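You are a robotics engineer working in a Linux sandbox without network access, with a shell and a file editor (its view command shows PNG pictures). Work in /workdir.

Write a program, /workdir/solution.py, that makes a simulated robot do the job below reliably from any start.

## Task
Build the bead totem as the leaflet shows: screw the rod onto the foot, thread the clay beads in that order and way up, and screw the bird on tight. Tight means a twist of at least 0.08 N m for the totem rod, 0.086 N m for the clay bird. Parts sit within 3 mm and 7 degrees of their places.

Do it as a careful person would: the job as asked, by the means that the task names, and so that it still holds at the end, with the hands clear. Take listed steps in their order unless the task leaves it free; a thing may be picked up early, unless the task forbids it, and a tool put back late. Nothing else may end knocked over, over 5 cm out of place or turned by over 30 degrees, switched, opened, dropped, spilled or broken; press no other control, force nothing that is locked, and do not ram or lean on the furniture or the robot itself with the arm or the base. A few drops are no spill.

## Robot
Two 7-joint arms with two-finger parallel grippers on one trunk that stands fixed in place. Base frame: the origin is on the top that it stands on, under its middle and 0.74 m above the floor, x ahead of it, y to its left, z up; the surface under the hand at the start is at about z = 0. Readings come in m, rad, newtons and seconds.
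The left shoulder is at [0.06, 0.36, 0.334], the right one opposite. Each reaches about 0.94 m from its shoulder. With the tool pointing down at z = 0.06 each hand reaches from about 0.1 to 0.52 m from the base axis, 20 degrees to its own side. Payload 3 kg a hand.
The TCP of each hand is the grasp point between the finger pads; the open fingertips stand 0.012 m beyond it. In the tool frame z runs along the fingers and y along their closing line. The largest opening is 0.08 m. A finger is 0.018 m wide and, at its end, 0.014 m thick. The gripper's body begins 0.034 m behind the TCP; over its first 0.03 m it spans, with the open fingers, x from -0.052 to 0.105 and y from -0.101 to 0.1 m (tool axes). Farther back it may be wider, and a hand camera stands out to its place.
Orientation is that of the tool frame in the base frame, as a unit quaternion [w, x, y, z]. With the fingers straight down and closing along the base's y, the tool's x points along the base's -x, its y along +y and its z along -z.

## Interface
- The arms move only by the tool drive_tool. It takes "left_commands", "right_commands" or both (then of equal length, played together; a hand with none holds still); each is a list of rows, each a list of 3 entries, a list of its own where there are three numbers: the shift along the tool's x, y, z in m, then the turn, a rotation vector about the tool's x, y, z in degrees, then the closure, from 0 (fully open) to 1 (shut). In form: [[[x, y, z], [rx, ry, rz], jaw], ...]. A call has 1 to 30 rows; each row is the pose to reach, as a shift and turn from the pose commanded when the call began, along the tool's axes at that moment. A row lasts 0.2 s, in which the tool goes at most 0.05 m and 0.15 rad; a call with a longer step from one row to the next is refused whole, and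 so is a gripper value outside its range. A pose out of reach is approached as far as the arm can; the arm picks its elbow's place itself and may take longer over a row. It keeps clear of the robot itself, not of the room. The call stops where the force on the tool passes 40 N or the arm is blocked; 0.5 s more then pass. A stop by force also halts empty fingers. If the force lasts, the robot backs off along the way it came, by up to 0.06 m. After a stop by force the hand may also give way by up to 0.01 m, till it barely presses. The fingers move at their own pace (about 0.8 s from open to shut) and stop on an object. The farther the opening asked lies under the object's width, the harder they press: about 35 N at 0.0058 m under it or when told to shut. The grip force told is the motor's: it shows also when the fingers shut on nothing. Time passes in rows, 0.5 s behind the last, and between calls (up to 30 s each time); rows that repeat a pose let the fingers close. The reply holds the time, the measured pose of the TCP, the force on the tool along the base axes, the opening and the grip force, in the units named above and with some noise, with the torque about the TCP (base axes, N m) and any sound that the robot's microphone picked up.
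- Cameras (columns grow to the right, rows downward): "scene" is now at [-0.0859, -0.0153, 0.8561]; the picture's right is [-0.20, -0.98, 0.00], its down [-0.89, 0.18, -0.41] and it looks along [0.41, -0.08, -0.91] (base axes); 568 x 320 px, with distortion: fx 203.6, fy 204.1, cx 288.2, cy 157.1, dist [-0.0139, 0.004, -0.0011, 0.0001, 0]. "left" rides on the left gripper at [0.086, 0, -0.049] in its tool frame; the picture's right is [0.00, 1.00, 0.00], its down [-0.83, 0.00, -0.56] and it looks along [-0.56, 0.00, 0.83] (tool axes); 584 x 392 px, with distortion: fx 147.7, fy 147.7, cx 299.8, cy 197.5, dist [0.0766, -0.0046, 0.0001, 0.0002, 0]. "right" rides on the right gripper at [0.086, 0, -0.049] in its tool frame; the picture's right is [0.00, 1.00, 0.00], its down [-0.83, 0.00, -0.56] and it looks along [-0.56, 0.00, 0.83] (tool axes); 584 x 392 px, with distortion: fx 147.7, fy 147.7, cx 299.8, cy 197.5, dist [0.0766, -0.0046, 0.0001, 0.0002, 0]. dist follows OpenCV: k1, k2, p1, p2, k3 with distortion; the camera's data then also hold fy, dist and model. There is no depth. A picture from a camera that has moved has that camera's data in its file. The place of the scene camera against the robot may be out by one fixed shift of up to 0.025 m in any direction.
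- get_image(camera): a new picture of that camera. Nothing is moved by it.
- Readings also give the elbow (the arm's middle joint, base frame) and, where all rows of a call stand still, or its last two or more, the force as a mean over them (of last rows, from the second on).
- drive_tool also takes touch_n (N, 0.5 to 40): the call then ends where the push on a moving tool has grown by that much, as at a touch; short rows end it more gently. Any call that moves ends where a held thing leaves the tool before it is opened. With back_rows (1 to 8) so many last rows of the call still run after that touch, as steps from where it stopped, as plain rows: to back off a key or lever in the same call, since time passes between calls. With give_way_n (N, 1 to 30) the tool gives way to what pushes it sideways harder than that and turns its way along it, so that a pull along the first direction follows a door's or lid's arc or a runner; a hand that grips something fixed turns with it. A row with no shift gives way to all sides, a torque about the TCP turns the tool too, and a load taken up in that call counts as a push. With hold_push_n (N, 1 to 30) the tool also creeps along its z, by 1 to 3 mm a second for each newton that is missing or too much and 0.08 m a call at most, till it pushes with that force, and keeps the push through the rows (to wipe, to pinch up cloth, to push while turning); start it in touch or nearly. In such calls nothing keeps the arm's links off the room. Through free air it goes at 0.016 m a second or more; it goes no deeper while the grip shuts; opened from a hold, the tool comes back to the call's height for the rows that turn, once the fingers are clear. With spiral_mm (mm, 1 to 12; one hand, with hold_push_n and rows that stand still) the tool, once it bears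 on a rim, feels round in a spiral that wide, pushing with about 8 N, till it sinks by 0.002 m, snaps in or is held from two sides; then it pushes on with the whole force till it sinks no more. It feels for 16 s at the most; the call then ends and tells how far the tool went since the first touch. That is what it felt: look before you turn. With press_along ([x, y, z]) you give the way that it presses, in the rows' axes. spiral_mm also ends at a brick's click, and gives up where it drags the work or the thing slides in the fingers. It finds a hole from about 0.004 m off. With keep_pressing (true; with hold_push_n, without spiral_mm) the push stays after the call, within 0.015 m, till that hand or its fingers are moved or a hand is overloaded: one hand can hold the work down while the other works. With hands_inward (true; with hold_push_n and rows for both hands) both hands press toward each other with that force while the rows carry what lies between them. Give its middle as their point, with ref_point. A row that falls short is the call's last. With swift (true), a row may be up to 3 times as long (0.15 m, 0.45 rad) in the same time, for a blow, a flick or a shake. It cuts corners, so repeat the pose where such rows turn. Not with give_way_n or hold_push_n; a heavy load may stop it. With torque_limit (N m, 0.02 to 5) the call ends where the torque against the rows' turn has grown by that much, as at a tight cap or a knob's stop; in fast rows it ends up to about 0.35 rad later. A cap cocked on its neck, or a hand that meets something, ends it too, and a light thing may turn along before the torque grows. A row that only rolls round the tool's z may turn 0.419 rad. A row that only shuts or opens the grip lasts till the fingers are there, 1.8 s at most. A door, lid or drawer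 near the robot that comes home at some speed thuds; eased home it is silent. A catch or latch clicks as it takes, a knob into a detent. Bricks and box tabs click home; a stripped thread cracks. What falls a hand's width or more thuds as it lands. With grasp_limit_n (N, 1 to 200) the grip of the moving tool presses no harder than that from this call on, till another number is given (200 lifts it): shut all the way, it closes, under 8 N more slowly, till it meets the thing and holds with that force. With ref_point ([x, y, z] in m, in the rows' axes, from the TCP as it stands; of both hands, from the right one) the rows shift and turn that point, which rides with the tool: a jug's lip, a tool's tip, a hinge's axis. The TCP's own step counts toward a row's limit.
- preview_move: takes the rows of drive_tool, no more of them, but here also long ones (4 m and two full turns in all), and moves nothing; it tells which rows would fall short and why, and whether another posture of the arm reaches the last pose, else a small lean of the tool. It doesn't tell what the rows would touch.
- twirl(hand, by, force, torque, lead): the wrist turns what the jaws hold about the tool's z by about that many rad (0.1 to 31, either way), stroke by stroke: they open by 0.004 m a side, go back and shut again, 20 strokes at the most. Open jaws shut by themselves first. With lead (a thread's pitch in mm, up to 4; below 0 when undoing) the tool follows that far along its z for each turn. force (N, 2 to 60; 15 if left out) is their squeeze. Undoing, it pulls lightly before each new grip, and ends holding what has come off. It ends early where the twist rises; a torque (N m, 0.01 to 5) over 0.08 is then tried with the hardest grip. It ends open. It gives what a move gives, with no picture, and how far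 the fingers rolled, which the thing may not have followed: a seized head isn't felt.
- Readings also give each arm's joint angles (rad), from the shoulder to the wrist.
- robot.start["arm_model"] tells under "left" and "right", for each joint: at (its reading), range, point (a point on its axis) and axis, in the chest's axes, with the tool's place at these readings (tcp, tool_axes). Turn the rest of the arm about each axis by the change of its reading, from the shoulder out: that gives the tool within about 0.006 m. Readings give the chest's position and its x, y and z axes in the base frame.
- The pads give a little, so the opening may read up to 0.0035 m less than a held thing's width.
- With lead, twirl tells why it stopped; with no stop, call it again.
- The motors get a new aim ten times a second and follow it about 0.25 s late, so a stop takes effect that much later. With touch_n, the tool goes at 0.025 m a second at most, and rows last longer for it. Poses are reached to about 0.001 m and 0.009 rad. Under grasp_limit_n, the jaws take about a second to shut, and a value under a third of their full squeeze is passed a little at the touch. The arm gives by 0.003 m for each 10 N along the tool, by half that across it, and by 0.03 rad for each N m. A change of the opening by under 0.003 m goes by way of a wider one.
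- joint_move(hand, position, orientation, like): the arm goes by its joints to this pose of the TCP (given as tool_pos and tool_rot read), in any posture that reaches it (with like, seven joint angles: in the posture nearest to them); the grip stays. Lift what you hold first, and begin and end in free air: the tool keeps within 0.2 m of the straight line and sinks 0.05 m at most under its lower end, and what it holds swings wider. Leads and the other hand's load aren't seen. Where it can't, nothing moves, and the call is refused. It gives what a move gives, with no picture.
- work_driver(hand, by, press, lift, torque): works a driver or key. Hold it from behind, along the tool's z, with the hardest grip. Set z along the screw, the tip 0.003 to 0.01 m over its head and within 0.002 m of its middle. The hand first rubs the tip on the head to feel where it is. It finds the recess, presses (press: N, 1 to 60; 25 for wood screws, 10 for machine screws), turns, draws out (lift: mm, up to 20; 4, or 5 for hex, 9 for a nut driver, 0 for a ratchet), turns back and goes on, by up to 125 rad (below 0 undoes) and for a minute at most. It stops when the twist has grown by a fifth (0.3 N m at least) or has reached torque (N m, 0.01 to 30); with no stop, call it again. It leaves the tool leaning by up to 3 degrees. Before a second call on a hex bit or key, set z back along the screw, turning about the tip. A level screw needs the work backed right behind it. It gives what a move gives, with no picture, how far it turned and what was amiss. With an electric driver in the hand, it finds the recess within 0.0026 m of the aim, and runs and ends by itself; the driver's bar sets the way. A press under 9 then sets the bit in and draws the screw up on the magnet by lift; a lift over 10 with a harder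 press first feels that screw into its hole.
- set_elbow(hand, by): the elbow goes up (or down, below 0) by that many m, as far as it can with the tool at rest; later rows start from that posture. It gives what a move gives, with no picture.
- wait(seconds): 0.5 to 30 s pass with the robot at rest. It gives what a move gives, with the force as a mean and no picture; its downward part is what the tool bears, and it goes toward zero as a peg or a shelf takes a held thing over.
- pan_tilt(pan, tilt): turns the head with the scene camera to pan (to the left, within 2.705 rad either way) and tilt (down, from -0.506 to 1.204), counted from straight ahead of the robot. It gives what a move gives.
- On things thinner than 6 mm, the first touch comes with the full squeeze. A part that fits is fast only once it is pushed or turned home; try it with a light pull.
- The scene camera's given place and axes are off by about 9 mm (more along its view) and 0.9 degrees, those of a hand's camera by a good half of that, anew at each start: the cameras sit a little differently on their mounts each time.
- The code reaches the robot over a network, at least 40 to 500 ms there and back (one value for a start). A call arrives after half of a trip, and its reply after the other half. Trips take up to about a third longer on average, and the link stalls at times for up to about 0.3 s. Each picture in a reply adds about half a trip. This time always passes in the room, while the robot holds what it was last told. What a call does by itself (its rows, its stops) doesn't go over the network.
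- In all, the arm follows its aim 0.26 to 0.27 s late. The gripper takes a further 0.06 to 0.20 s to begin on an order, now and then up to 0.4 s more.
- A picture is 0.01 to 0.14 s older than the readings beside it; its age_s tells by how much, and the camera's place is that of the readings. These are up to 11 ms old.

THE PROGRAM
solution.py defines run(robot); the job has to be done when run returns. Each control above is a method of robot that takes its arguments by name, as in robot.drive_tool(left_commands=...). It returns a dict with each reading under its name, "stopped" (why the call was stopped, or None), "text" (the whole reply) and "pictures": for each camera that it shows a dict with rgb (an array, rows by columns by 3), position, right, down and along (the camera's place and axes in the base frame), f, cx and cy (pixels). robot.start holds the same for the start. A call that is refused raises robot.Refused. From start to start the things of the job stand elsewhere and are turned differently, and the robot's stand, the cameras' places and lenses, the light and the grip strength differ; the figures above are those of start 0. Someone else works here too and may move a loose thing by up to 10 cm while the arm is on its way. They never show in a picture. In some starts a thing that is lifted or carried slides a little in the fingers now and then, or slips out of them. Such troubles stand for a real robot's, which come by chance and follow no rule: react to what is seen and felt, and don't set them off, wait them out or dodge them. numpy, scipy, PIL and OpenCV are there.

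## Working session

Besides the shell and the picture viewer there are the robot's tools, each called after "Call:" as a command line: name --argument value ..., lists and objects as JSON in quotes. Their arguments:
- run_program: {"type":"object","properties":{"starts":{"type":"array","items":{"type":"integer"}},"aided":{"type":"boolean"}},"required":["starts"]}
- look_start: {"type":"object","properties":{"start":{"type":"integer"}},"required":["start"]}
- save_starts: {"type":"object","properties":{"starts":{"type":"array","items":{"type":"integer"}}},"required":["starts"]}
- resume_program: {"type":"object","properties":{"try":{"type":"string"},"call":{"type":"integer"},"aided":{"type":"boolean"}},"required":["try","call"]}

Start 0 reads:
clock: 0.0
left_tool_pos: [0.5556, -0.0676, 0.2614]
left_tool_rot: [0.0, 0.0, 1.0, 0.0]
left_force: [0.3, -0.4, 0.5]
left_moment: [0.01, 0.05, 0.03]
left_opening: 0.0802
left_finger_force: 0.0
left_joint angles: [-0.023, 0.55, 0.873, 1.71, -0.466, 1.103, 0.995]
left_elbow: [0.2734, 0.3006, 0.5767]
right_tool_pos: [0.3062, -0.4749, 0.329]
right_tool_rot: [0.0, 0.0, 1.0, 0.0]
right_force: [0.4, -0.4, 0.8]
right_moment: [0.02, 0.01, -0.01]
right_opening: 0.08
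right_finger_force: 0.0
right_joint angles: [0.042, -1.019, -0.422, 2.834, -0.37, 1.302, -0.087]
right_elbow: [-0.1658, -0.4018, 0.5661]
chest position: [0.0, 0.0, 0.3341]
chest axes: [[1.0, 0.0, 0.0], [0.0, 1.0, 0.0], [0.0, 0.0, 1.0]]
head pan, tilt: [-0.202, 1.143]
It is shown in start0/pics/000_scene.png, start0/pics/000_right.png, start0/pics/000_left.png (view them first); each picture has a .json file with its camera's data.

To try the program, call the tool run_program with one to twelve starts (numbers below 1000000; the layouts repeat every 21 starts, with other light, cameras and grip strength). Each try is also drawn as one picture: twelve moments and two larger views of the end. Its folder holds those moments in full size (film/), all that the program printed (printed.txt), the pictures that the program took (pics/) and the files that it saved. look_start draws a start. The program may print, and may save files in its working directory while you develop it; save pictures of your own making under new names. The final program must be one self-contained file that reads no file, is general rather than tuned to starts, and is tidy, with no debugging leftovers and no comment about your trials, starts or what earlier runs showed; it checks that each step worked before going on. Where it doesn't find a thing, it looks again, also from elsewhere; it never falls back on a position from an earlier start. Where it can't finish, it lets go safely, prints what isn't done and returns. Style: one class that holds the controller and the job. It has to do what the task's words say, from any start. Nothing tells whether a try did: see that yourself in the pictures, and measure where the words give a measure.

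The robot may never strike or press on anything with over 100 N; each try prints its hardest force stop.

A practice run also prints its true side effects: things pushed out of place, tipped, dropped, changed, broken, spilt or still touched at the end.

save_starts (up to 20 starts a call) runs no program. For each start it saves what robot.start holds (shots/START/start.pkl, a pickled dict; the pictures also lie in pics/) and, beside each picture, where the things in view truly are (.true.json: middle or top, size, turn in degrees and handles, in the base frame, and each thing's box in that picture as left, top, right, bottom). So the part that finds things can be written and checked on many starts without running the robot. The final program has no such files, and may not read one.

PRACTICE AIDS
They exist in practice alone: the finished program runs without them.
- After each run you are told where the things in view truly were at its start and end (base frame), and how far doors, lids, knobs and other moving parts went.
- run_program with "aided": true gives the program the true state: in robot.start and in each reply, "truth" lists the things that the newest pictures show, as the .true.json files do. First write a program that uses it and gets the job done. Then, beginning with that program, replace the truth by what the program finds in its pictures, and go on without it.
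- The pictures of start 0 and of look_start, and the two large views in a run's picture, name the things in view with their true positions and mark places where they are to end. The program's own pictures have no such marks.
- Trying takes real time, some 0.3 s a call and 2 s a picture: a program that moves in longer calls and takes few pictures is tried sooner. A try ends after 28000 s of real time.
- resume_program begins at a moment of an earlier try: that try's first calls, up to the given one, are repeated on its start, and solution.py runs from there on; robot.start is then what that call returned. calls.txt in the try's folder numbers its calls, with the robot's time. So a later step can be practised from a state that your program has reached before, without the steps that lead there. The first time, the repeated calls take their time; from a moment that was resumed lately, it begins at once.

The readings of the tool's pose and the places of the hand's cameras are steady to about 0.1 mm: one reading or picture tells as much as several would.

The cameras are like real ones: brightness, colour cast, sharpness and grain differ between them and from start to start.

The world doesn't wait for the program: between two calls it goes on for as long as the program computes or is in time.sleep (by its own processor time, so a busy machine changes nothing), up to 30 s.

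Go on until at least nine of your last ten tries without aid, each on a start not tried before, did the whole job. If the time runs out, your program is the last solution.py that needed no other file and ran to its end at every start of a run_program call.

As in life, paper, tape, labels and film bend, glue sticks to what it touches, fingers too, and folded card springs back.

```bash
cd /workdir; ls -laR . | head -50; cat start0/pics/*.json; nproc; free -g; python3 -c "import sys, numpy, scipy, cv2, PIL; print(sys.version, numpy.__version__, scipy.__version__, cv2.__version__, PIL.__version__)"
```

```text
.:
total 16
drwxr-xr-x  4 agent agent 4096 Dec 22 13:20 .
drwxr-xr-x 22 root  root  4096 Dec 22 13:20 ..
drwxr-xr-x  2 agent agent 4096 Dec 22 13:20 pics
drwxr-xr-x  3 agent agent 4096 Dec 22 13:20 start0

./pics:
total 8
drwxr-xr-x 2 agent agent 4096 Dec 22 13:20 .
drwxr-xr-x 4 agent agent 4096 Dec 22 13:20 ..

./start0:
total 12
drwxr-xr-x 3 agent agent 4096 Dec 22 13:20 .
drwxr-xr-x 4 agent agent 4096 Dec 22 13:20 ..
drwxr-xr-x 2 agent agent 4096 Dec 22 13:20 pics

./start0/pics:
total 900
drwxr-xr-x 2 agent agent   4096 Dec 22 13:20 .
drwxr-xr-x 3 agent agent   4096 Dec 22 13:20 ..
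-rw-r--r-- 1 agent agent    275 Jan  1  1970 000_left.json
-rw-r--r-- 1 agent agent 308020 Jan  1  1970 000_left.png
-rw-r--r-- 1 agent agent    273 Jan  1  1970 000_right.json
-rw-r--r-- 1 agent agent 310096 Jan  1  1970 000_right.png
-rw-r--r-- 1 agent agent    277 Jan  1  1970 000_scene.json
-rw-r--r-- 1 agent agent 277762 Jan  1  1970 000_scene.png
{"position": [0.4698, -0.0678, 0.3095], "right": [0.0013, 1.0, -0.0002], "down": [0.8276, -0.0011, 0.5613], "along": [0.5613, -0.0009, -0.8276], "f": 147.7, "cx": 299.8, "cy": 197.5, "fy": 147.7, "dist": [0.0766, -0.0046, 0.0001, 0.0002, 0], "model": "radial", "age_s": 0.09}{"position": [0.2205, -0.4742, 0.3768], "right": [0.0015, 1.0, 0.0002], "down": [0.8278, -0.0014, 0.561], "along": [0.561, -0.0008, -0.8278], "f": 147.7, "cx": 299.8, "cy": 197.5, "fy": 147.7, "dist": [0.0766, -0.0046, 0.0001, 0.0002, 0], "model": "radial", "age_s": 0.092}{"position": [-0.0859, -0.0153, 0.8561], "right": [-0.2014, -0.9795, 0.0], "down": [-0.8914, 0.1833, -0.4146], "along": [0.4061, -0.0835, -0.91], "f": 203.6, "cx": 288.2, "cy": 157.1, "fy": 204.1, "dist": [-0.0139, 0.004, -0.0011, 0.0001, 0], "model": "radial", "age_s": 0.108}2
               total        used        free      shared  buff/cache   available
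Mem:               3           0           3           0           0           3
Swap:              0           0           0
3.13.15 (main, Aug  5 2026, 12:25:43) [GCC 15.3.0] 2.3.5 1.16.1 4.12.0 12.3.0
```

View /workdir/start0/pics/000_scene.png

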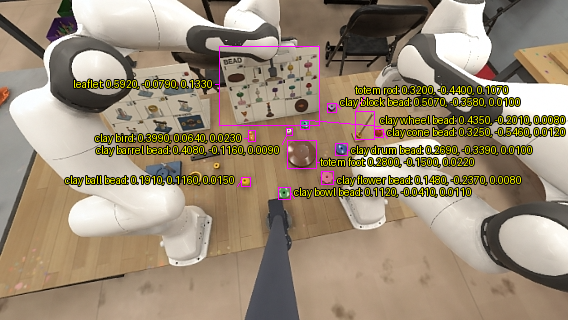

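View /workdir/start0/pics/000_right.png

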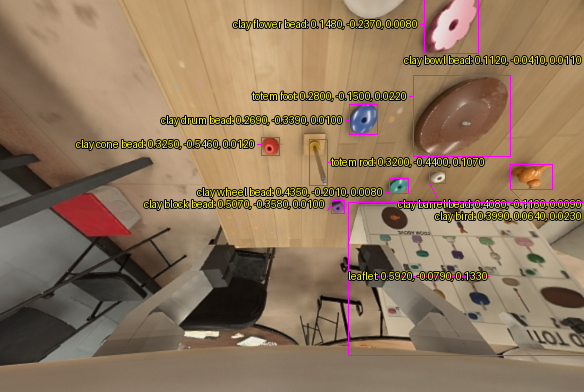

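View /workdir/start0/pics/000_left.png

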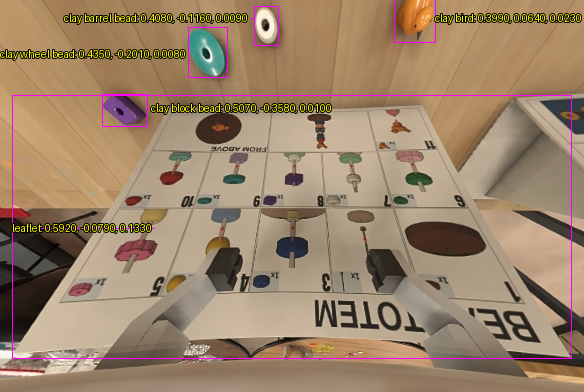

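Call:
save_starts --starts '[0,1,2,3,4,5,6,7,8,9,10,11,12,13,14,15,16,17,18,19]'

```text
shots/0: start.pkl, pics/000_scene.true.json, pics/000_right.true.json, pics/000_left.true.json
shots/1: start.pkl, pics/000_scene.true.json, pics/000_right.true.json, pics/000_left.true.json
shots/2: start.pkl, pics/000_scene.true.json, pics/000_right.true.json, pics/000_left.true.json
shots/3: start.pkl, pics/000_scene.true.json, pics/000_right.true.json, pics/000_left.true.json
shots/4: start.pkl, pics/000_scene.true.json, pics/000_right.true.json, pics/000_left.true.json
shots/5: start.pkl, pics/000_scene.true.json, pics/000_right.true.json, pics/000_left.true.json
shots/6: start.pkl, pics/000_scene.true.json, pics/000_right.true.json, pics/000_left.true.json
shots/7: start.pkl, pics/000_scene.true.json, pics/000_right.true.json, pics/000_left.true.json
shots/8: start.pkl, pics/000_scene.true.json, pics/000_right.true.json, pics/000_left.true.json
shots/9: start.pkl, pics/000_scene.true.json, pics/000_right.true.json, pics/000_left.true.json
shots/10: start.pkl, pics/000_scene.true.json, pics/000_right.true.json, pics/000_left.true.json
shots/11: start.pkl, pics/000_scene.true.json, pics/000_right.true.json, pics/000_left.true.json
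shots/12: start.pkl, pics/000_scene.true.json, pics/000_right.true.json, pics/000_left.true.json
shots/13: start.pkl, pics/000_scene.true.json, pics/000_right.true.json, pics/000_left.true.json
shots/14: start.pkl, pics/000_scene.true.json, pics/000_right.true.json, pics/000_left.true.json
shots/15: start.pkl, pics/000_scene.true.json, pics/000_right.true.json, pics/000_left.true.json
shots/16: start.pkl, pics/000_scene.true.json, pics/000_right.true.json, pics/000_left.true.json
shots/17: start.pkl, pics/000_scene.true.json, pics/000_right.true.json, pics/000_left.true.json
shots/18: start.pkl, pics/000_scene.true.json, pics/000_right.true.json, pics/000_left.true.json
shots/19: start.pkl, pics/000_scene.true.json, pics/000_right.true.json, pics/000_left.true.json
```

Call:
look_start --start 1

```text
clock: 0.0
left_tool_pos: [0.571, -0.003, 0.3064]
left_tool_rot: [0.0, 0.0, 1.0, 0.0]
left_force: [0.5, 0.1, -0.7]
left_moment: [0.05, 0.0, 0.0]
left_opening: 0.0799
left_finger_force: 0.1
left_joint angles: [0.553, 0.258, 0.07, 1.796, -0.021, 1.087, 0.63]
left_elbow: [0.1912, 0.2708, 0.6186]
right_tool_pos: [0.4576, -0.4916, 0.298]
right_tool_rot: [0.0, 0.0, 1.0, 0.0]
right_force: [-1.2, 0.2, 0.0]
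right_moment: [0.04, -0.03, 0.01]
right_opening: 0.08
right_finger_force: 0.0
right_joint angles: [-0.342, -0.347, 0.023, 2.534, 0.009, 0.956, -0.326]
right_elbow: [0.0312, -0.3468, 0.6609]
chest position: [0.0001, -0.0001, 0.3338]
chest axes: [[1.0, 0.0, 0.0], [0.0, 1.0, 0.0], [0.0, 0.0, 1.0]]
head pan, tilt: [-0.705, 1.07]
pictures: runs/002_start1/pics/000_scene.png, runs/002_start1/pics/000_right.png, runs/002_start1/pics/000_left.png
```

```bash
cd /workdir; ls -R shots/0 runs; cat shots/0/pics/000_scene.true.json; echo; python3 -c "
import pickle
d=pickle.load(open('shots/0/start.pkl','rb'))
for k,v in d.items():
    if k=='pictures':
        for c,p in v.items(): print(c,{a:(b if a!='rgb' else b.shape) for a,b in p.items()})
    else: print(k,':',v)
"
```

```text
runs:
002_start1

runs/002_start1:
pics

runs/002_start1/pics:
000_left.json
000_left.png
000_right.json
000_right.png
000_scene.json
000_scene.png

shots/0:
pics
start.pkl

shots/0/pics:
000_left.json
000_left.png
000_left.true.json
000_right.json
000_right.png
000_right.true.json
000_scene.json
000_scene.png
000_scene.true.json
{"time_s": 0.0, "things": [{"name": "clay drum bead", "centre": [0.269, -0.339, 0.01], "size": [0.054, 0.054, 0.02], "yaw": 97.0, "tilt": 0, "foot_top_z": [0.0, 0.02], "box": [335, 143, 347, 155]}, {"name": "clay ball bead", "centre": [0.191, 0.116, 0.015], "size": [0.04, 0.04, 0.03], "yaw": 81.0, "tilt": 0, "foot_top_z": [0.0, 0.03], "box": [241, 177, 250, 186]}, {"name": "clay flower bead", "centre": [0.148, -0.237, 0.008], "size": [0.052, 0.052, 0.016], "yaw": 179.0, "tilt": 0, "foot_top_z": [0.0, 0.016], "box": [321, 171, 333, 184]}, {"name": "clay bowl bead", "centre": [0.112, -0.041, 0.011], "size": [0.048, 0.048, 0.021], "yaw": 98.0, "tilt": 0, "foot_top_z": [0.0, 0.021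], "box": [278, 187, 290, 199]}, {"name": "clay barrel bead", "centre": [0.408, -0.116, 0.009], "size": [0.028, 0.028, 0.018], "yaw": -161.0, "tilt": 0, "foot_top_z": [0.0, 0.018], "box": [286, 128, 292, 135]}, {"name": "clay block bead", "centre": [0.507, -0.358, 0.01], "size": [0.032, 0.032, 0.02], "yaw": -150.0, "tilt": 0, "foot_top_z": [0.0, 0.02], "box": [327, 103, 336, 112]}, {"name": "clay wheel bead", "centre": [0.435, -0.201, 0.008], "size": [0.044, 0.044, 0.016], "yaw": 75.0, "tilt": 0, "foot_top_z": [0.0, 0.016], "box": [300, 120, 309, 129]}, {"name": "clay cone bead", "centre": [0.325, -0.546, 0.012], "size": [0.042, 0.042, 0.024], "yaw": -18.0, "tilt": 0, "foot_top_z": [0.0, 0.024], "box": [374, 129, 383, 137]}, {"name": "totem rod", "centre": [0.32, -0.44, 0.107], "size": [0.026, 0.026, 0.191], "yaw": 180.0, "tilt": 0, "foot_top_z": [0.012, 0.203], "box": [355, 111, 374, 139]}, {"name": "clay bird", "centre": [0.399, 0.064, 0.023], "size": [0.06, 0.027, 0.046], "yaw": 11.0, "tilt": 0, "foot_top_z": [0.0, 0.046], "box": [248, 130, 255, 141]}, {"name": "leaflet", "centre": [0.592, -0.079, 0.133], "size": [0.42, 0.193, 0.265], "yaw": -89.0, "tilt": 0, "foot_top_z": [0.0, 0.265], "box": [219, 46, 319, 125]}, {"name": "totem foot", "centre": [0.28, -0.15, 0.022], "size": [0.136, 0.136, 0.043], "yaw": -90.0, "tilt": 0, "foot_top_z": [0.0, 0.043], "box": [287, 140, 316, 168]}]}
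stopped : None
text : clock: 0.0
left_tool_pos: [0.5556, -0.0676, 0.2614]
left_tool_rot: [0.0, 0.0, 1.0, 0.0]
left_force: [0.3, -0.4, 0.5]
left_moment: [0.01, 0.05, 0.03]
left_opening: 0.0802
left_finger_force: 0.0
left_joint angles: [-0.023, 0.55, 0.873, 1.71, -0.466, 1.103, 0.995]
left_elbow: [0.2734, 0.3006, 0.5767]
right_tool_pos: [0.3062, -0.4749, 0.329]
right_tool_rot: [0.0, 0.0, 1.0, 0.0]
right_force: [0.4, -0.4, 0.8]
right_moment: [0.02, 0.01, -0.01]
right_opening: 0.08
right_finger_force: 0.0
right_joint angles: [0.042, -1.019, -0.422, 2.834, -0.37, 1.302, -0.087]
right_elbow: [-0.1658, -0.4018, 0.5661]
chest position: [0.0, 0.0, 0.3341]
chest axes: [[1.0, 0.0, 0.0], [0.0, 1.0, 0.0], [0.0, 0.0, 1.0]]
head pan, tilt: [-0.202, 1.143]
clock : 0.0
left_tool_pos : [0.5556, -0.0676, 0.2614]
left_tool_rot : [0.0, 0.0, 1.0, 0.0]
left_force : [0.3, -0.4, 0.5]
left_moment : [0.01, 0.05, 0.03]
left_opening : 0.0802
left_finger_force : 0.0
left_joint angles : [-0.023, 0.55, 0.873, 1.71, -0.466, 1.103, 0.995]
left_elbow : [0.2734, 0.3006, 0.5767]
right_tool_pos : [0.3062, -0.4749, 0.329]
right_tool_rot : [0.0, 0.0, 1.0, 0.0]
right_force : [0.4, -0.4, 0.8]
right_moment : [0.02, 0.01, -0.01]
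right_opening : 0.08
right_finger_force : 0.0
right_joint angles : [0.042, -1.019, -0.422, 2.834, -0.37, 1.302, -0.087]
right_elbow : [-0.1658, -0.4018, 0.5661]
chest position : [0.0, 0.0, 0.3341]
chest axes : [[1.0, 0.0, 0.0], [0.0, 1.0, 0.0], [0.0, 0.0, 1.0]]
head pan, tilt : [-0.202, 1.143]
scene {'position': array([-0.0859, -0.0153,  0.8561]), 'right': array([-0.2014, -0.9795,  0.    ]), 'down': array([-0.8914,  0.1833, -0.4146]), 'along': array([ 0.4061, -0.0835, -0.91  ]), 'f': 203.6, 'cx': 288.2, 'cy': 157.1, 'fy': 204.1, 'dist': array([-0.0139,  0.004 , -0.0011,  0.0001,  0.    ]), 'model': 'radial', 'age_s': 0.108, 'rgb': (320, 568, 3)}
right {'position': array([ 0.2205, -0.4742,  0.3768]), 'right': array([1.5e-03, 1.0e+00, 2.0e-04]), 'down': array([ 0.8278, -0.0014,  0.561 ]), 'along': array([ 5.610e-01, -8.000e-04, -8.278e-01]), 'f': 147.7, 'cx': 299.8, 'cy': 197.5, 'fy': 147.7, 'dist': array([ 0.0766, -0.0046,  0.0001,  0.0002,  0.    ]), 'model': 'radial', 'age_s': 0.092, 'rgb': (392, 584, 3)}
left {'position': array([ 0.4698, -0.0678,  0.3095]), 'right': array([ 1.3e-03,  1.0e+00, -2.0e-04]), 'down': array([ 0.8276, -0.0011,  0.5613]), 'along': array([ 0.5613, -0.0009, -0.8276]), 'f': 147.7, 'cx': 299.8, 'cy': 197.5, 'fy': 147.7, 'dist': array([ 0.0766, -0.0046,  0.0001,  0.0002,  0.    ]), 'model': 'radial', 'age_s': 0.09, 'rgb': (392, 584, 3)}
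arm_model : {'left': {'at': [-0.02199, 0.54995, 0.87266, 1.71025, -0.46548, 1.10218, 0.99414], 'range': [[-2.86234, 2.86234], [-1.72788, 1.72788], [-2.86234, 2.86234], [0.10472, 3.03687], [-2.86234, 2.86234], [-0.57596, 3.12414], [-3.64774, 2.07694]], 'point': [[0.06, 0.36, 0.0], [0.06, 0.36, 0.0], [0.2251, 0.3636, 0.2694], [0.2717, 0.3014, 0.2417], [0.5078, 0.0065, 0.1342], [0.5078, 0.0065, 0.1342], [0.5558, -0.0673, 0.0273]], 'axis': [[0.0, 0.0, -1.0], [-0.0219, 0.9998, 0.0], [-0.5226, -0.0115, -0.8525], [0.6388, 0.657, -0.4004], [-0.4866, 0.7481, 0.4512], [0.8383, 0.5452, 0.0001], [-0.0003, 0.0003, 1.0]], 'slides': [False, False, False, False, False, False, False], 'tcp': [0.5558, -0.0674, -0.0727], 'tool_axes': [[-1.0, -0.0001, -0.0003], [-0.0001, 1.0, -0.0003], [0.0003, -0.0003, -1.0]]}, 'right': {'at': [0.04154, -1.01857, -0.42272, 2.83441, -0.37071, 1.30236, -0.08744], 'range': [[-2.86234, 2.86234], [-1.72788, 1.72788], [-2.86234, 2.86234], [0.10472, 3.03687], [-2.86234, 2.86234], [-0.57596, 3.12414], [-3.64774, 2.07694]], 'point': [[0.06, -0.36, 0.0], [0.06, -0.36, 0.0], [-0.2088, -0.3712, 0.1658], [-0.168, -0.4034, 0.2299], [0.2186, -0.4672, 0.2021], [0.2186, -0.4672, 0.2021], [0.3062, -0.4749, 0.0951]], 'axis': [[0.0, 0.0, 1.0], [-0.0416, 0.9991, 0.0], [-0.8506, -0.0354, 0.5246], [0.1771, 0.9201, 0.3492], [0.9605, -0.0842, -0.2653], [0.0873, 0.9962, 0.0], [0.0, 0.0, -1.0]], 'slides': [False, False, False, False, False, False, False], 'tcp': [0.3062, -0.4749, -0.0049], 'tool_axes': [[-1.0, 0.0, 0.0], [0.0, 1.0, 0.0], [0.0, 0.0, -1.0]]}}
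```

Call:
save_starts --starts '[20,21,22,42]'

```text
shots/20: start.pkl, pics/000_scene.true.json, pics/000_right.true.json, pics/000_left.true.json
shots/21: start.pkl, pics/000_scene.true.json, pics/000_right.true.json, pics/000_left.true.json
shots/22: start.pkl, pics/000_scene.true.json, pics/000_right.true.json, pics/000_left.true.json
shots/42: start.pkl, pics/000_scene.true.json, pics/000_right.true.json, pics/000_left.true.json
```

```bash
cd /workdir; python3 -c "
import json,pickle,glob
for s in list(range(23))+[42]:
    T={}
    for c in ['scene','left','right']:
        for t in json.load(open(f'shots/{s}/pics/000_{c}.true.json'))['things']: T[t['name']]=t
    d=pickle.load(open(f'shots/{s}/start.pkl','rb'))
    print('==',s,d['left_tool_pos'],d['right_tool_pos'],d['head pan, tilt'],d['chest position'], d['pictures']['left']['f'],d['pictures']['scene']['f'],d['pictures']['left']['rgb'].shape,d['pictures']['scene']['rgb'].shape)
    for n,t in T.items(): print('   ',n,t['centre'],t['size'],t['yaw'],t['tilt'],{k:v for k,v in t.items() if k not in ('name','centre','size','yaw','tilt','box','foot_top_z')} or '')
" > truth.txt; head -80 truth.txt; grep == truth.txt
```

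```text
== 0 [0.5556, -0.0676, 0.2614] [0.3062, -0.4749, 0.329] [-0.202, 1.143] [0.0, 0.0, 0.3341] 147.7 203.6 (392, 584, 3) (320, 568, 3)
    clay drum bead [0.269, -0.339, 0.01] [0.054, 0.054, 0.02] 97.0 0 
    clay ball bead [0.191, 0.116, 0.015] [0.04, 0.04, 0.03] 81.0 0 
    clay flower bead [0.148, -0.237, 0.008] [0.052, 0.052, 0.016] 179.0 0 
    clay bowl bead [0.112, -0.041, 0.011] [0.048, 0.048, 0.021] 98.0 0 
    clay barrel bead [0.408, -0.116, 0.009] [0.028, 0.028, 0.018] -161.0 0 
    clay block bead [0.507, -0.358, 0.01] [0.032, 0.032, 0.02] -150.0 0 
    clay wheel bead [0.435, -0.201, 0.008] [0.044, 0.044, 0.016] 75.0 0 
    clay cone bead [0.325, -0.546, 0.012] [0.042, 0.042, 0.024] -18.0 0 
    totem rod [0.32, -0.44, 0.107] [0.026, 0.026, 0.191] 180.0 0 
    clay bird [0.399, 0.064, 0.023] [0.06, 0.027, 0.046] 11.0 0 
    leaflet [0.592, -0.079, 0.133] [0.42, 0.193, 0.265] -89.0 0 
    totem foot [0.28, -0.15, 0.022] [0.136, 0.136, 0.043] -90.0 0 
== 1 [0.571, -0.003, 0.3064] [0.4576, -0.4916, 0.298] [-0.705, 1.07] [0.0001, -0.0001, 0.3338] 147.7 207.9 (392, 584, 3) (320, 568, 3)
    clay drum bead [0.348, -0.319, 0.01] [0.054, 0.054, 0.02] -1.0 0 
    clay ball bead [0.393, -0.237, 0.015] [0.04, 0.04, 0.03] -110.0 0 
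    clay bowl bead [0.299, 0.087, 0.011] [0.048, 0.048, 0.021] 5.0 0 
    clay barrel bead [0.132, 0.004, 0.009] [0.028, 0.028, 0.018] -107.0 0 
    clay block bead [0.081, -0.176, 0.01] [0.032, 0.032, 0.02] -4.0 0 
    clay wheel bead [0.133, 0.114, 0.008] [0.044, 0.044, 0.016] 125.0 0 
    clay cone bead [0.422, -0.077, 0.012] [0.042, 0.042, 0.024] 129.0 0 
    totem rod [0.32, -0.44, 0.107] [0.026, 0.026, 0.191] 180.0 0 
    clay bird [0.427, 0.104, 0.023] [0.06, 0.027, 0.046] -22.0 0 
    leaflet [0.599, -0.203, 0.133] [0.42, 0.193, 0.265] -88.0 0 
    totem foot [0.28, -0.15, 0.022] [0.136, 0.136, 0.043] -90.0 0 
== 2 [0.5385, -0.0021, 0.256] [0.3772, -0.5559, 0.2832] [-0.271, 1.098] [-0.0, 0.0001, 0.3342] 147.7 265.1 (392, 584, 3) (320, 568, 3)
    clay drum bead [0.443, -0.219, 0.01] [0.054, 0.054, 0.02] 175.0 0 
    clay ball bead [0.275, -0.037, 0.015] [0.04, 0.04, 0.03] -107.0 0 
    clay flower bead [0.323, -0.353, 0.008] [0.052, 0.052, 0.016] -125.0 0 
    clay bowl bead [0.295, 0.115, 0.011] [0.048, 0.048, 0.021] 17.0 0 
    clay barrel bead [0.401, -0.116, 0.009] [0.028, 0.028, 0.018] 4.0 0 
    clay block bead [0.195, -0.344, 0.01] [0.032, 0.032, 0.02] 146.0 0 
    clay wheel bead [0.406, -0.015, 0.008] [0.044, 0.044, 0.016] -1.0 0 
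    clay cone bead [0.465, -0.315, 0.012] [0.042, 0.042, 0.024] -8.0 0 
    totem rod [0.32, -0.44, 0.107] [0.026, 0.026, 0.191] 180.0 0 
    clay bird [0.247, 0.031, 0.023] [0.06, 0.027, 0.046] -163.0 0 
    leaflet [0.605, -0.07, 0.133] [0.42, 0.193, 0.265] -90.0 0 
    totem foot [0.28, -0.15, 0.022] [0.136, 0.136, 0.043] -90.0 0 
    thumb nut [0.288, 0.235, 0.008] [0.028, 0.028, 0.016] -180.0 0 
    wick bridge [0.35, 0.285, 0.006] [0.132, 0.02, 0.012] -86.0 0 
== 3 [0.5552, 0.113, 0.3435] [0.5184, -0.3157, 0.2916] [0.021, 1.185] [0.0, -0.0002, 0.3339] 147.7 223.2 (392, 584, 3) (320, 568, 3)
    clay drum bead [0.29, -0.102, 0.01] [0.054, 0.054, 0.02] -122.0 0 
    clay ball bead [0.147, 0.135, 0.015] [0.04, 0.04, 0.03] 21.0 0 
    clay flower bead [0.138, -0.043, 0.008] [0.052, 0.052, 0.016] -133.0 0 
    clay bowl bead [0.055, 0.16, 0.011] [0.048, 0.048, 0.021] 160.0 0 
    clay barrel bead [0.356, -0.052, 0.009] [0.028, 0.028, 0.018] 89.0 0 
    clay block bead [0.377, -0.33, 0.01] [0.032, 0.032, 0.02] 170.0 0 
    clay wheel bead [0.283, 0.212, 0.008] [0.044, 0.044, 0.016] 4.0 0 
    clay cone bead [0.186, -0.308, 0.012] [0.042, 0.042, 0.024] 140.0 0 
    totem rod [0.32, -0.24, 0.107] [0.026, 0.026, 0.191] 180.0 0 
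    clay bird [0.359, 0.333, 0.023] [0.06, 0.027, 0.046] -92.0 0 
    leaflet [0.595, -0.029, 0.133] [0.42, 0.193, 0.265] -87.0 0 
    totem foot [0.28, 0.05, 0.022] [0.136, 0.136, 0.043] -90.0 0 
== 4 [0.4847, -0.0161, 0.3349] [0.4293, -0.5252, 0.2475] [-0.641, 1.084] [-0.0, 0.0, 0.3338] 147.7 218.8 (392, 584, 3) (320, 568, 3)
    clay drum bead [0.4, -0.424, 0.01] [0.054, 0.054, 0.02] 81.0 0 
    clay ball bead [0.242, -0.32, 0.015] [0.04, 0.04, 0.03] 179.0 0 
    clay flower bead [0.277, 0.057, 0.008] [0.052, 0.052, 0.016] -115.0 0 
    clay bowl bead [0.271, 0.147, 0.011] [0.048, 0.048, 0.021] -82.0 0 
    clay barrel bead [0.173, -0.263, 0.009] [0.028, 0.028, 0.018] -7.0 0 
    clay block bead [0.323, -0.33, 0.01] [0.032, 0.032, 0.02] -63.0 0 
    clay wheel bead [0.107, 0.134, 0.008] [0.044, 0.044, 0.016] 44.0 0 
    clay cone bead [0.39, -0.27, 0.012] [0.042, 0.042, 0.024] 33.0 0 
    totem rod [0.32, -0.44, 0.107] [0.026, 0.026, 0.191] 180.0 0 
    clay bird [0.379, 0.057, 0.023] [0.06, 0.027, 0.046] 168.0 0 
    leaflet [0.58, -0.126, 0.133] [0.42, 0.193, 0.265] -92.0 0 
    totem foot [0.28, -0.15, 0.022] [0.136, 0.136, 0.043] -90.0 0 
== 5 [0.6419, -0.0477, 0.2793] [0.3827, -0.5409, 0.2954] [-0.089, 1.122] [0.0001, 0.0001, 0.3342] 147.7 264.4 (392, 584, 3) (320, 568, 3)
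    clay drum bead [0.301, -0.434, 0.01] [0.054, 0.054, 0.02] -67.0 0 
    clay ball bead [0.22, 0.121, 0.015] [0.04, 0.04, 0.03] -34.0 0 
    clay flower bead [0.343, -0.203, 0.008] [0.052, 0.052, 0.016] 8.0 0 
    clay bowl bead [0.135, 0.125, 0.011] [0.048, 0.048, 0.021] 11.0 0 
    clay barrel bead [0.208, -0.215, 0.009] [0.028, 0.028, 0.018] -23.0 0 
    clay block bead [0.114, -0.04, 0.01] [0.032, 0.032, 0.02] 125.0 0 
    clay wheel bead [0.328, 0.079, 0.008] [0.044, 0.044, 0.016] 65.0 0 
    clay cone bead [0.396, -0.333, 0.012] [0.042, 0.042, 0.024] 126.0 0 
    totem rod [0.32, -0.34, 0.107] [0.026, 0.026, 0.191] 180.0 0 
    clay bird [0.339, 0.189, 0.023] [0.06, 0.027, 0.046] 172.0 0 
    leaflet [0.552, -0.16, 0.133] [0.42, 0.193, 0.265] -94.0 0 
    totem foot [0.28, -0.05, 0.022] [0.136, 0.136, 0.043] -90.0 0 
== 6 [0.5867, -0.0032, 0.3293] [0.4202, -0.4011, 0.3217] [-0.417, 1.18] [0.0001, 0.0, 0.3341] 147.7 200.4 (392, 584, 3) (320, 568, 3)
== 0 [0.5556, -0.0676, 0.2614] [0.3062, -0.4749, 0.329] [-0.202, 1.143] [0.0, 0.0, 0.3341] 147.7 203.6 (392, 584, 3) (320, 568, 3)
== 1 [0.571, -0.003, 0.3064] [0.4576, -0.4916, 0.298] [-0.705, 1.07] [0.0001, -0.0001, 0.3338] 147.7 207.9 (392, 584, 3) (320, 568, 3)
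== 2 [0.5385, -0.0021, 0.256] [0.3772, -0.5559, 0.2832] [-0.271, 1.098] [-0.0, 0.0001, 0.3342] 147.7 265.1 (392, 584, 3) (320, 568, 3)
== 3 [0.5552, 0.113, 0.3435] [0.5184, -0.3157, 0.2916] [0.021, 1.185] [0.0, -0.0002, 0.3339] 147.7 223.2 (392, 584, 3) (320, 568, 3)
== 4 [0.4847, -0.0161, 0.3349] [0.4293, -0.5252, 0.2475] [-0.641, 1.084] [-0.0, 0.0, 0.3338] 147.7 218.8 (392, 584, 3) (320, 568, 3)
== 5 [0.6419, -0.0477, 0.2793] [0.3827, -0.5409, 0.2954] [-0.089, 1.122] [0.0001, 0.0001, 0.3342] 147.7 264.4 (392, 584, 3) (320, 568, 3)
== 6 [0.5867, -0.0032, 0.3293] [0.4202, -0.4011, 0.3217] [-0.417, 1.18] [0.0001, 0.0, 0.3341] 147.7 200.4 (392, 584, 3) (320, 568, 3)
== 7 [0.5859, -0.0611, 0.3384] [0.3892, -0.4048, 0.3279] [-0.267, 1.148] [-0.0001, 0.0002, 0.334] 147.7 266.1 (392, 584, 3) (320, 568, 3)
== 8 [0.6506, 0.1232, 0.315] [0.5481, -0.334, 0.3164] [-0.113, 1.176] [-0.0, -0.0, 0.3339] 147.7 210.8 (392, 584, 3) (320, 568, 3)
== 9 [0.5444, -0.0056, 0.3352] [0.4212, -0.4578, 0.3544] [-0.23, 1.141] [0.0, 0.0001, 0.334] 147.7 256.2 (392, 584, 3) (320, 568, 3)
== 10 [0.6069, 0.0471, 0.3068] [0.491, -0.4584, 0.2644] [-0.086, 1.176] [-0.0001, 0.0, 0.334] 147.7 214.8 (392, 584, 3) (320, 568, 3)
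== 11 [0.5447, 0.0912, 0.3387] [0.5178, -0.3283, 0.342] [-0.183, 1.155] [-0.0001, 0.0002, 0.334] 147.7 204.9 (392, 584, 3) (320, 568, 3)
== 12 [0.485, -0.0151, 0.2635] [0.4526, -0.5159, 0.3544] [-0.335, 1.176] [-0.0001, -0.0001, 0.334] 147.7 275.3 (392, 584, 3) (320, 568, 3)
== 13 [0.6523, 0.0356, 0.3078] [0.5145, -0.466, 0.2448] [-0.161, 1.159] [0.0, 0.0001, 0.3339] 147.7 249.9 (392, 584, 3) (320, 568, 3)
== 14 [0.4847, -0.0216, 0.3288] [0.4903, -0.4955, 0.3134] [-0.298, 1.14] [-0.0001, -0.0001, 0.3339] 147.7 204.9 (392, 584, 3) (320, 568, 3)
== 15 [0.5503, -0.0027, 0.2528] [0.3674, -0.5624, 0.2691] [-0.279, 1.157] [0.0001, 0.0002, 0.3339] 147.7 228.1 (392, 584, 3) (320, 568, 3)
== 16 [0.555, -0.002, 0.3278] [0.4999, -0.4207, 0.2604] [-0.152, 1.086] [-0.0, 0.0001, 0.3339] 147.7 211.4 (392, 584, 3) (320, 568, 3)
== 17 [0.5882, -0.0427, 0.3131] [0.3838, -0.4321, 0.2979] [-0.429, 1.215] [-0.0, -0.0001, 0.334] 147.7 258.1 (392, 584, 3) (320, 568, 3)
== 18 [0.5878, -0.0281, 0.3026] [0.3212, -0.4652, 0.335] [-0.229, 1.148] [0.0001, 0.0002, 0.334] 147.7 266.3 (392, 584, 3) (320, 568, 3)
== 19 [0.5651, -0.1008, 0.2962] [0.3663, -0.5243, 0.3524] [-0.356, 1.127] [0.0001, 0.0, 0.3341] 147.7 266.9 (392, 584, 3) (320, 568, 3)
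== 20 [0.4847, -0.0244, 0.3194] [0.4456, -0.4122, 0.3088] [-0.22, 1.168] [0.0, -0.0002, 0.334] 147.7 273.5 (392, 584, 3) (320, 568, 3)
== 21 [0.515, -0.0136, 0.3377] [0.3706, -0.5603, 0.2466] [-0.393, 1.127] [0.0, -0.0, 0.3342] 147.7 219.9 (392, 584, 3) (320, 568, 3)
== 22 [0.4847, -0.0219, 0.3352] [0.3402, -0.4289, 0.3282] [-0.168, 1.182] [-0.0002, -0.0001, 0.3338] 147.7 249.8 (392, 584, 3) (320, 568, 3)
== 42 [0.4835, -0.0438, 0.2468] [0.3677, -0.5623, 0.2487] [-0.506, 1.126] [0.0, 0.0, 0.3338] 147.7 267.5 (392, 584, 3) (320, 568, 3)
```

```bash
cd /workdir; mkdir -p v; python3 -c "
import pickle,numpy as np,cv2
ims=[pickle.load(open(f'shots/{s}/start.pkl','rb'))['pictures']['scene']['rgb'] for s in range(12)]
print([i.shape for i in ims])
M=np.vstack([np.hstack(ims[i*3:i*3+3]) for i in range(4)])
cv2.imwrite('v/a.png',M[:,:,::-1])
im=pickle.load(open(f'shots/0/start.pkl','rb'))['pictures']['left']['rgb']
cv2.imwrite('v/b.png',cv2.resize(im[::-1,::-1,::-1],None,fx=3,fy=3,interpolation=cv2.INTER_CUBIC))
"
```

```text
[(320, 568, 3), (320, 568, 3), (320, 568, 3), (320, 568, 3), (320, 568, 3), (320, 568, 3), (320, 568, 3), (320, 568, 3), (320, 568, 3), (320, 568, 3), (320, 568, 3), (320, 568, 3)]
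```

View /workdir/v/a.png

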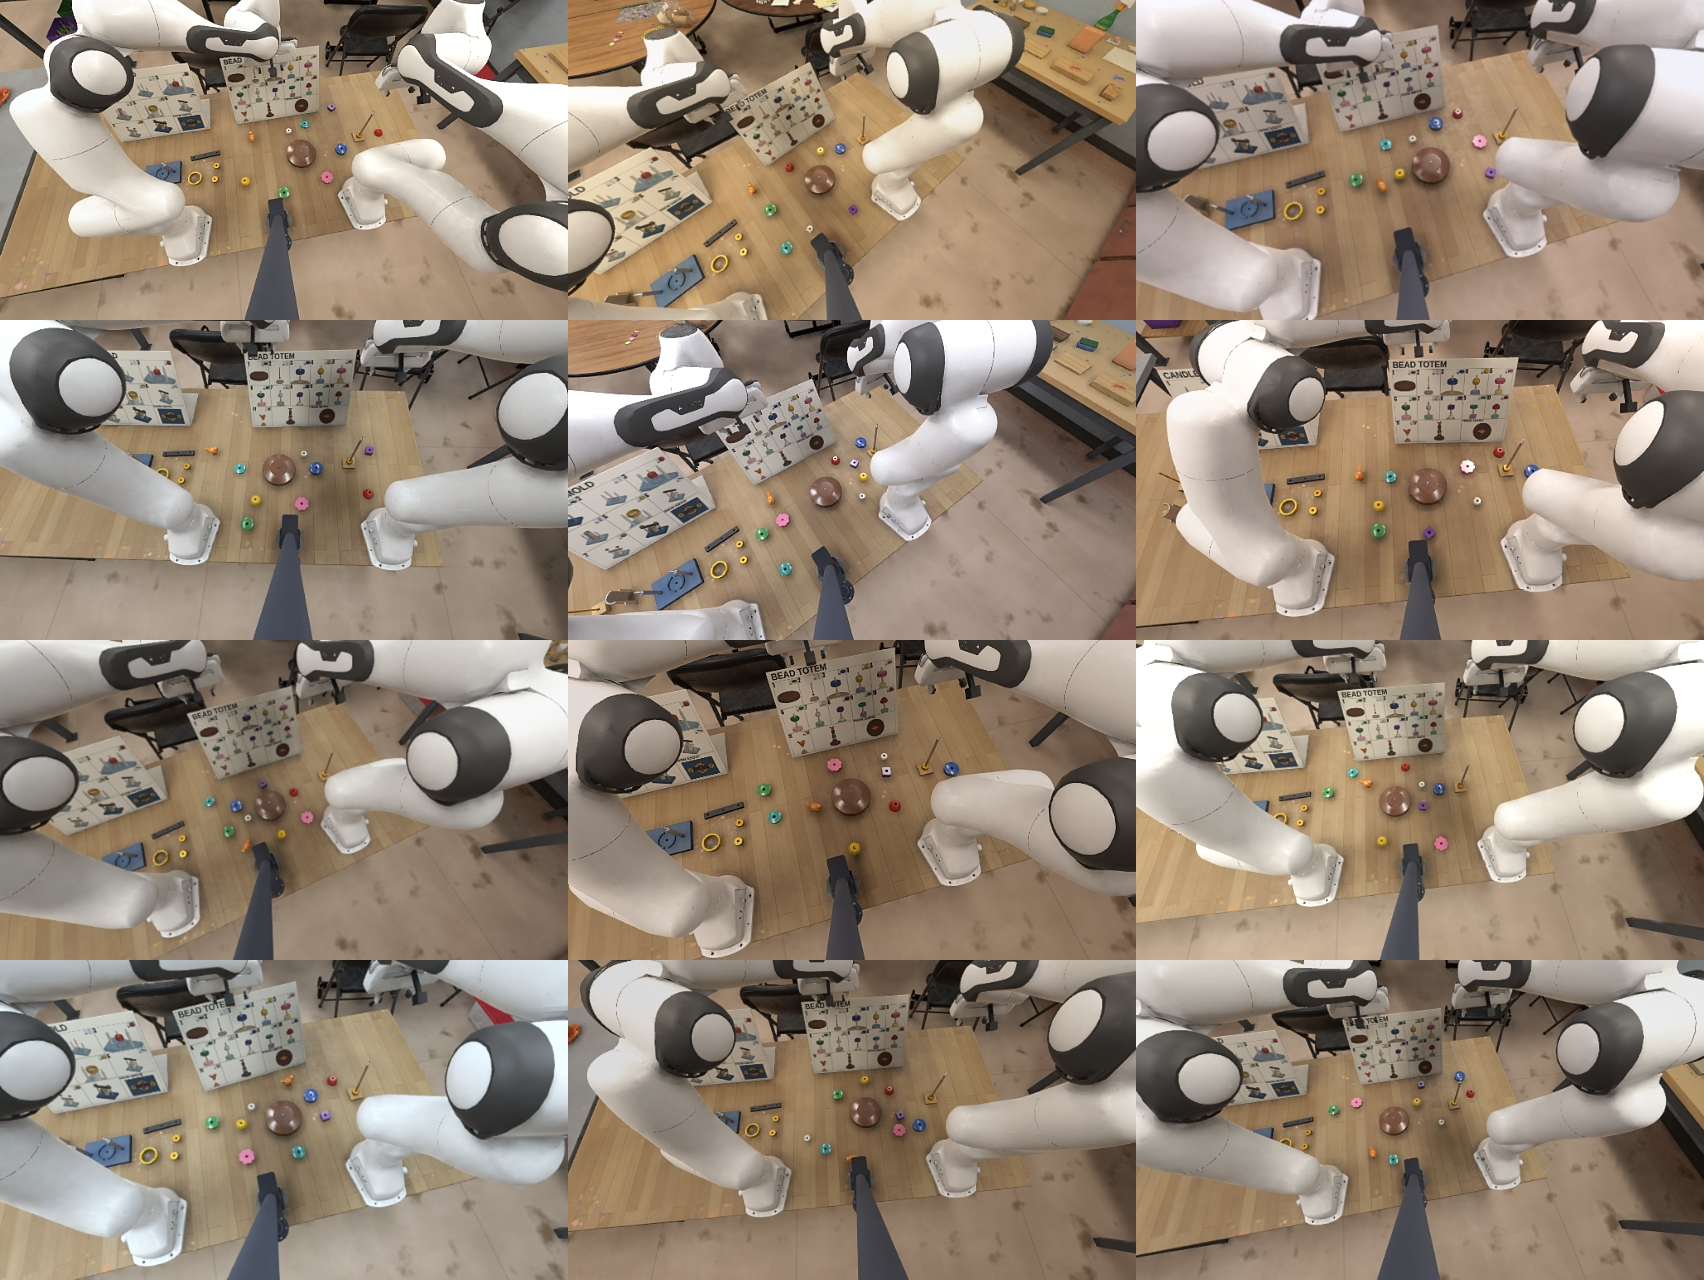

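View /workdir/v/b.png

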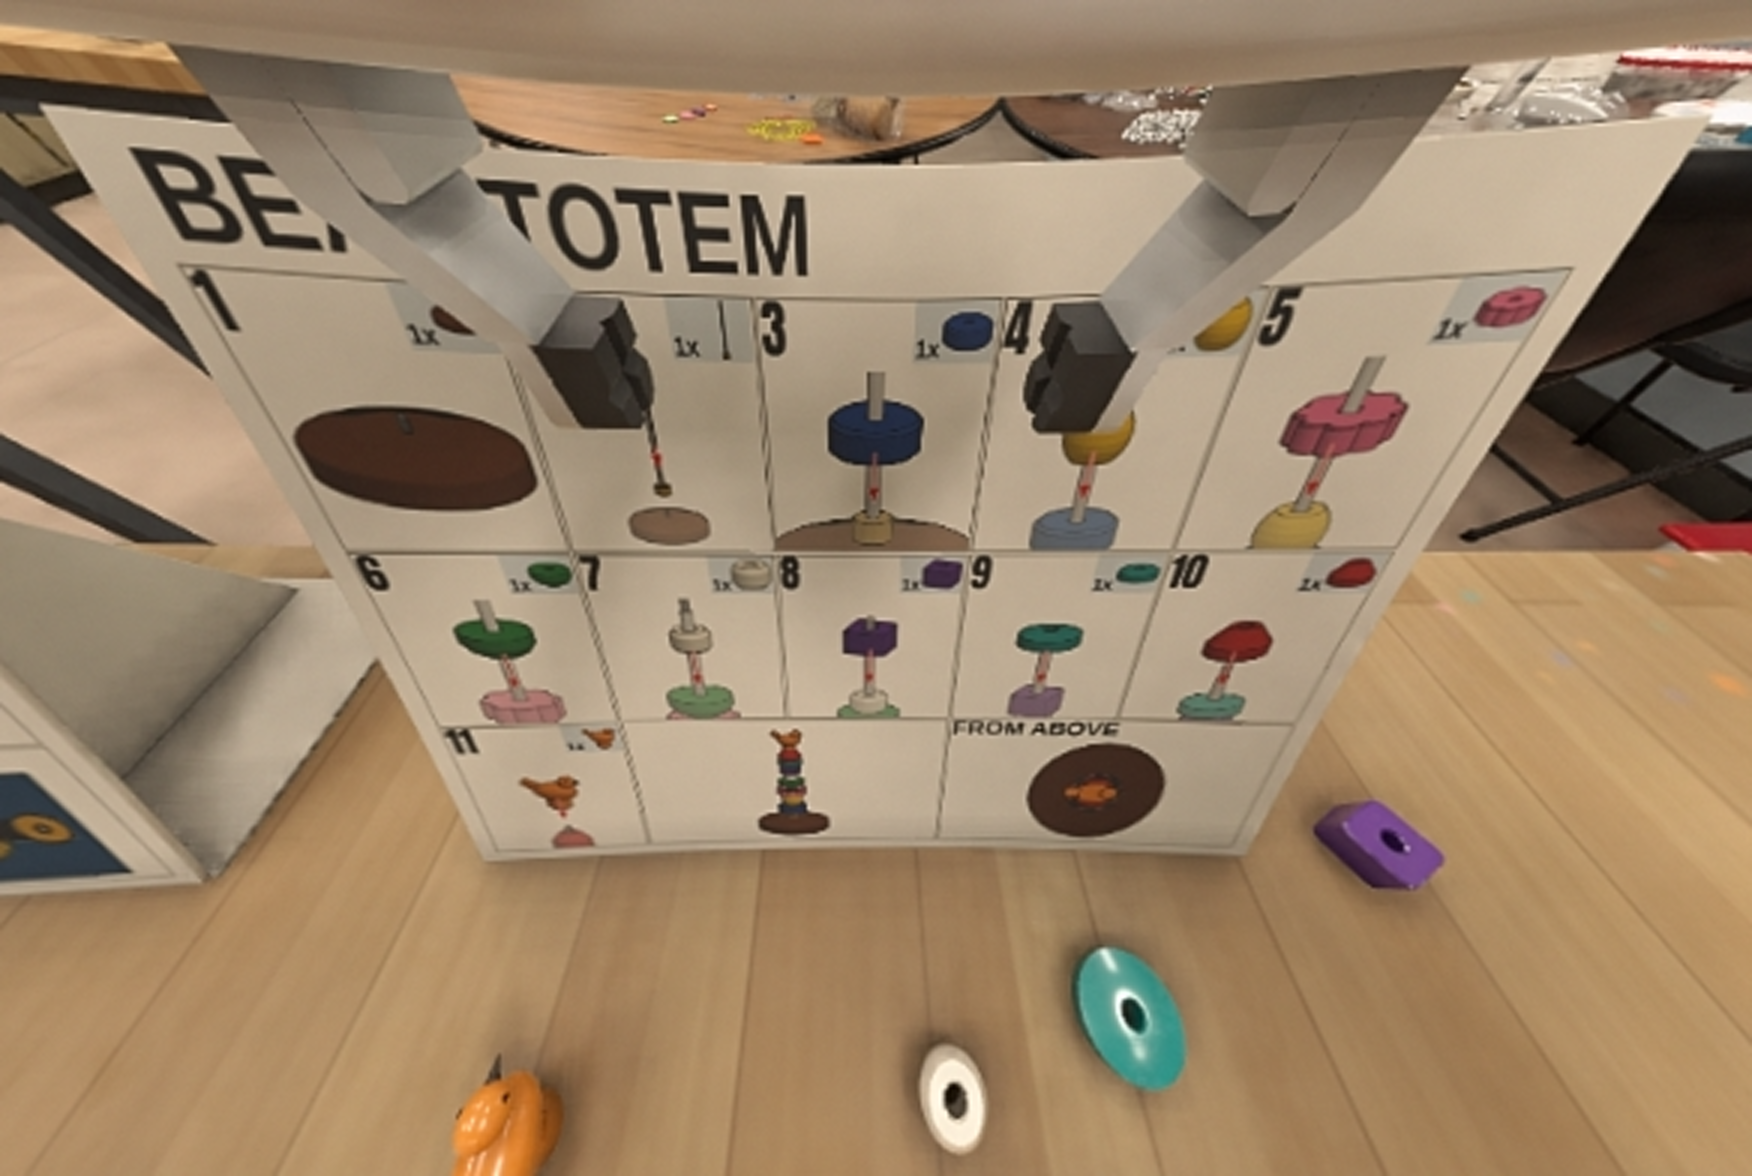

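```bash
cd /workdir; python3 -c "
import pickle,numpy as np,cv2
ims=[pickle.load(open(f'shots/{s}/start.pkl','rb'))['pictures']['left']['rgb'][::-1,::-1][30:,80:500] for s in range(1,21)]
M=np.vstack([np.hstack(ims[i*5:i*5+5]) for i in range(4)])
cv2.imwrite('v/a.png',M[:,:,::-1])
"; grep -E "foot|rod|leaflet" truth.txt | awk '{$1=$1};1' | paste - - - | sed 's/\[0.026, 0.026, 0.191\]//; s/\[0.42, 0.193, 0.265\]//; s/\[0.136, 0.136, 0.043\]//'; grep -vE "clay|totem|leaflet|==" truth.txt | sort | uniq | head -40; grep clay truth.txt | awk '{print $NF}' | sort | uniq -c
```

```text
totem rod [0.32, -0.44, 0.107]  180.0 0	leaflet [0.592, -0.079, 0.133]  -89.0 0	totem foot [0.28, -0.15, 0.022]  -90.0 0
totem rod [0.32, -0.44, 0.107]  180.0 0	leaflet [0.599, -0.203, 0.133]  -88.0 0	totem foot [0.28, -0.15, 0.022]  -90.0 0
totem rod [0.32, -0.44, 0.107]  180.0 0	leaflet [0.605, -0.07, 0.133]  -90.0 0	totem foot [0.28, -0.15, 0.022]  -90.0 0
totem rod [0.32, -0.24, 0.107]  180.0 0	leaflet [0.595, -0.029, 0.133]  -87.0 0	totem foot [0.28, 0.05, 0.022]  -90.0 0
totem rod [0.32, -0.44, 0.107]  180.0 0	leaflet [0.58, -0.126, 0.133]  -92.0 0	totem foot [0.28, -0.15, 0.022]  -90.0 0
totem rod [0.32, -0.34, 0.107]  180.0 0	leaflet [0.552, -0.16, 0.133]  -94.0 0	totem foot [0.28, -0.05, 0.022]  -90.0 0
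totem rod [0.27, -0.39, 0.107]  180.0 0	leaflet [0.533, -0.139, 0.133]  -93.0 0	totem rod [0.32, -0.39, 0.107] [0.026, 0.026, 0.191] 180.0 0
leaflet [0.59, -0.139, 0.133]  -90.0 0	totem foot [0.28, -0.1, 0.022]  -90.0 0	totem rod [0.32, -0.24, 0.107]  180.0 0
leaflet [0.603, 0.014, 0.133]  -89.0 0	totem rod [0.32, -0.39, 0.107]  180.0 0	leaflet [0.579, -0.03, 0.133] [0.42, 0.193, 0.265] -84.0 0
totem foot [0.28, -0.1, 0.022]  -90.0 0	totem rod [0.32, -0.34, 0.107]  180.0 0	leaflet [0.597, -0.044, 0.133]  -90.0 0
totem foot [0.28, -0.05, 0.022]  -90.0 0	totem rod [0.32, -0.24, 0.107]  180.0 0	leaflet [0.601, -0.017, 0.133]  -90.0 0
totem foot [0.28, 0.05, 0.022]  -90.0 0	totem rod [0.27, -0.39, 0.107]  180.0 0	leaflet [0.532, -0.031, 0.133]  -96.0 0
totem foot [0.23, -0.1, 0.022]  -90.0 0	totem rod [0.32, -0.34, 0.107]  180.0 0	leaflet [0.595, -0.065, 0.133]  -90.0 0
totem rod [0.32, -0.34, 0.107]  180.0 0	leaflet [0.58, -0.105, 0.133]  -93.0 0	totem foot [0.28, -0.05, 0.022]  -90.0 0
totem rod [0.32, -0.39, 0.107]  180.0 0	leaflet [0.562, -0.035, 0.133]  -89.0 0	totem foot [0.28, -0.1, 0.022]  -90.0 0
totem rod [0.32, -0.34, 0.107]  180.0 0	leaflet [0.601, -0.065, 0.133]  -91.0 0	totem foot [0.28, -0.05, 0.022]  -90.0 0
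totem rod [0.32, -0.34, 0.107]  180.0 0	leaflet [0.591, -0.098, 0.133]  -93.0 0	totem foot [0.28, -0.05, 0.022]  -90.0 0
totem rod [0.32, -0.44, 0.107]  180.0 0	leaflet [0.572, -0.193, 0.133]  -92.0 0	totem foot [0.28, -0.15, 0.022]  -90.0 0
totem rod [0.32, -0.44, 0.107]  180.0 0	leaflet [0.6, -0.102, 0.133]  -92.0 0	totem foot [0.28, -0.15, 0.022]  -90.0 0
totem rod [0.32, -0.34, 0.107]  180.0 0	leaflet [0.577, -0.011, 0.133]  -91.0 0	totem foot [0.28, -0.05, 0.022]  -90.0 0
totem rod [0.32, -0.44, 0.107]  180.0 0	leaflet [0.592, -0.079, 0.133]  -89.0 0	totem foot [0.28, -0.15, 0.022]  -90.0 0
totem rod [0.32, -0.44, 0.107]  180.0 0	leaflet [0.599, -0.203, 0.133]  -88.0 0	totem foot [0.28, -0.15, 0.022]  -90.0 0
totem rod [0.32, -0.44, 0.107]  180.0 0	leaflet [0.592, -0.079, 0.133]  -89.0 0	totem foot [0.28, -0.15, 0.022]  -90.0 0
    thumb nut [0.288, 0.235, 0.008] [0.028, 0.028, 0.016] -180.0 0 
    wick bridge [0.35, 0.285, 0.006] [0.132, 0.02, 0.012] -86.0 0 
    215 0
```

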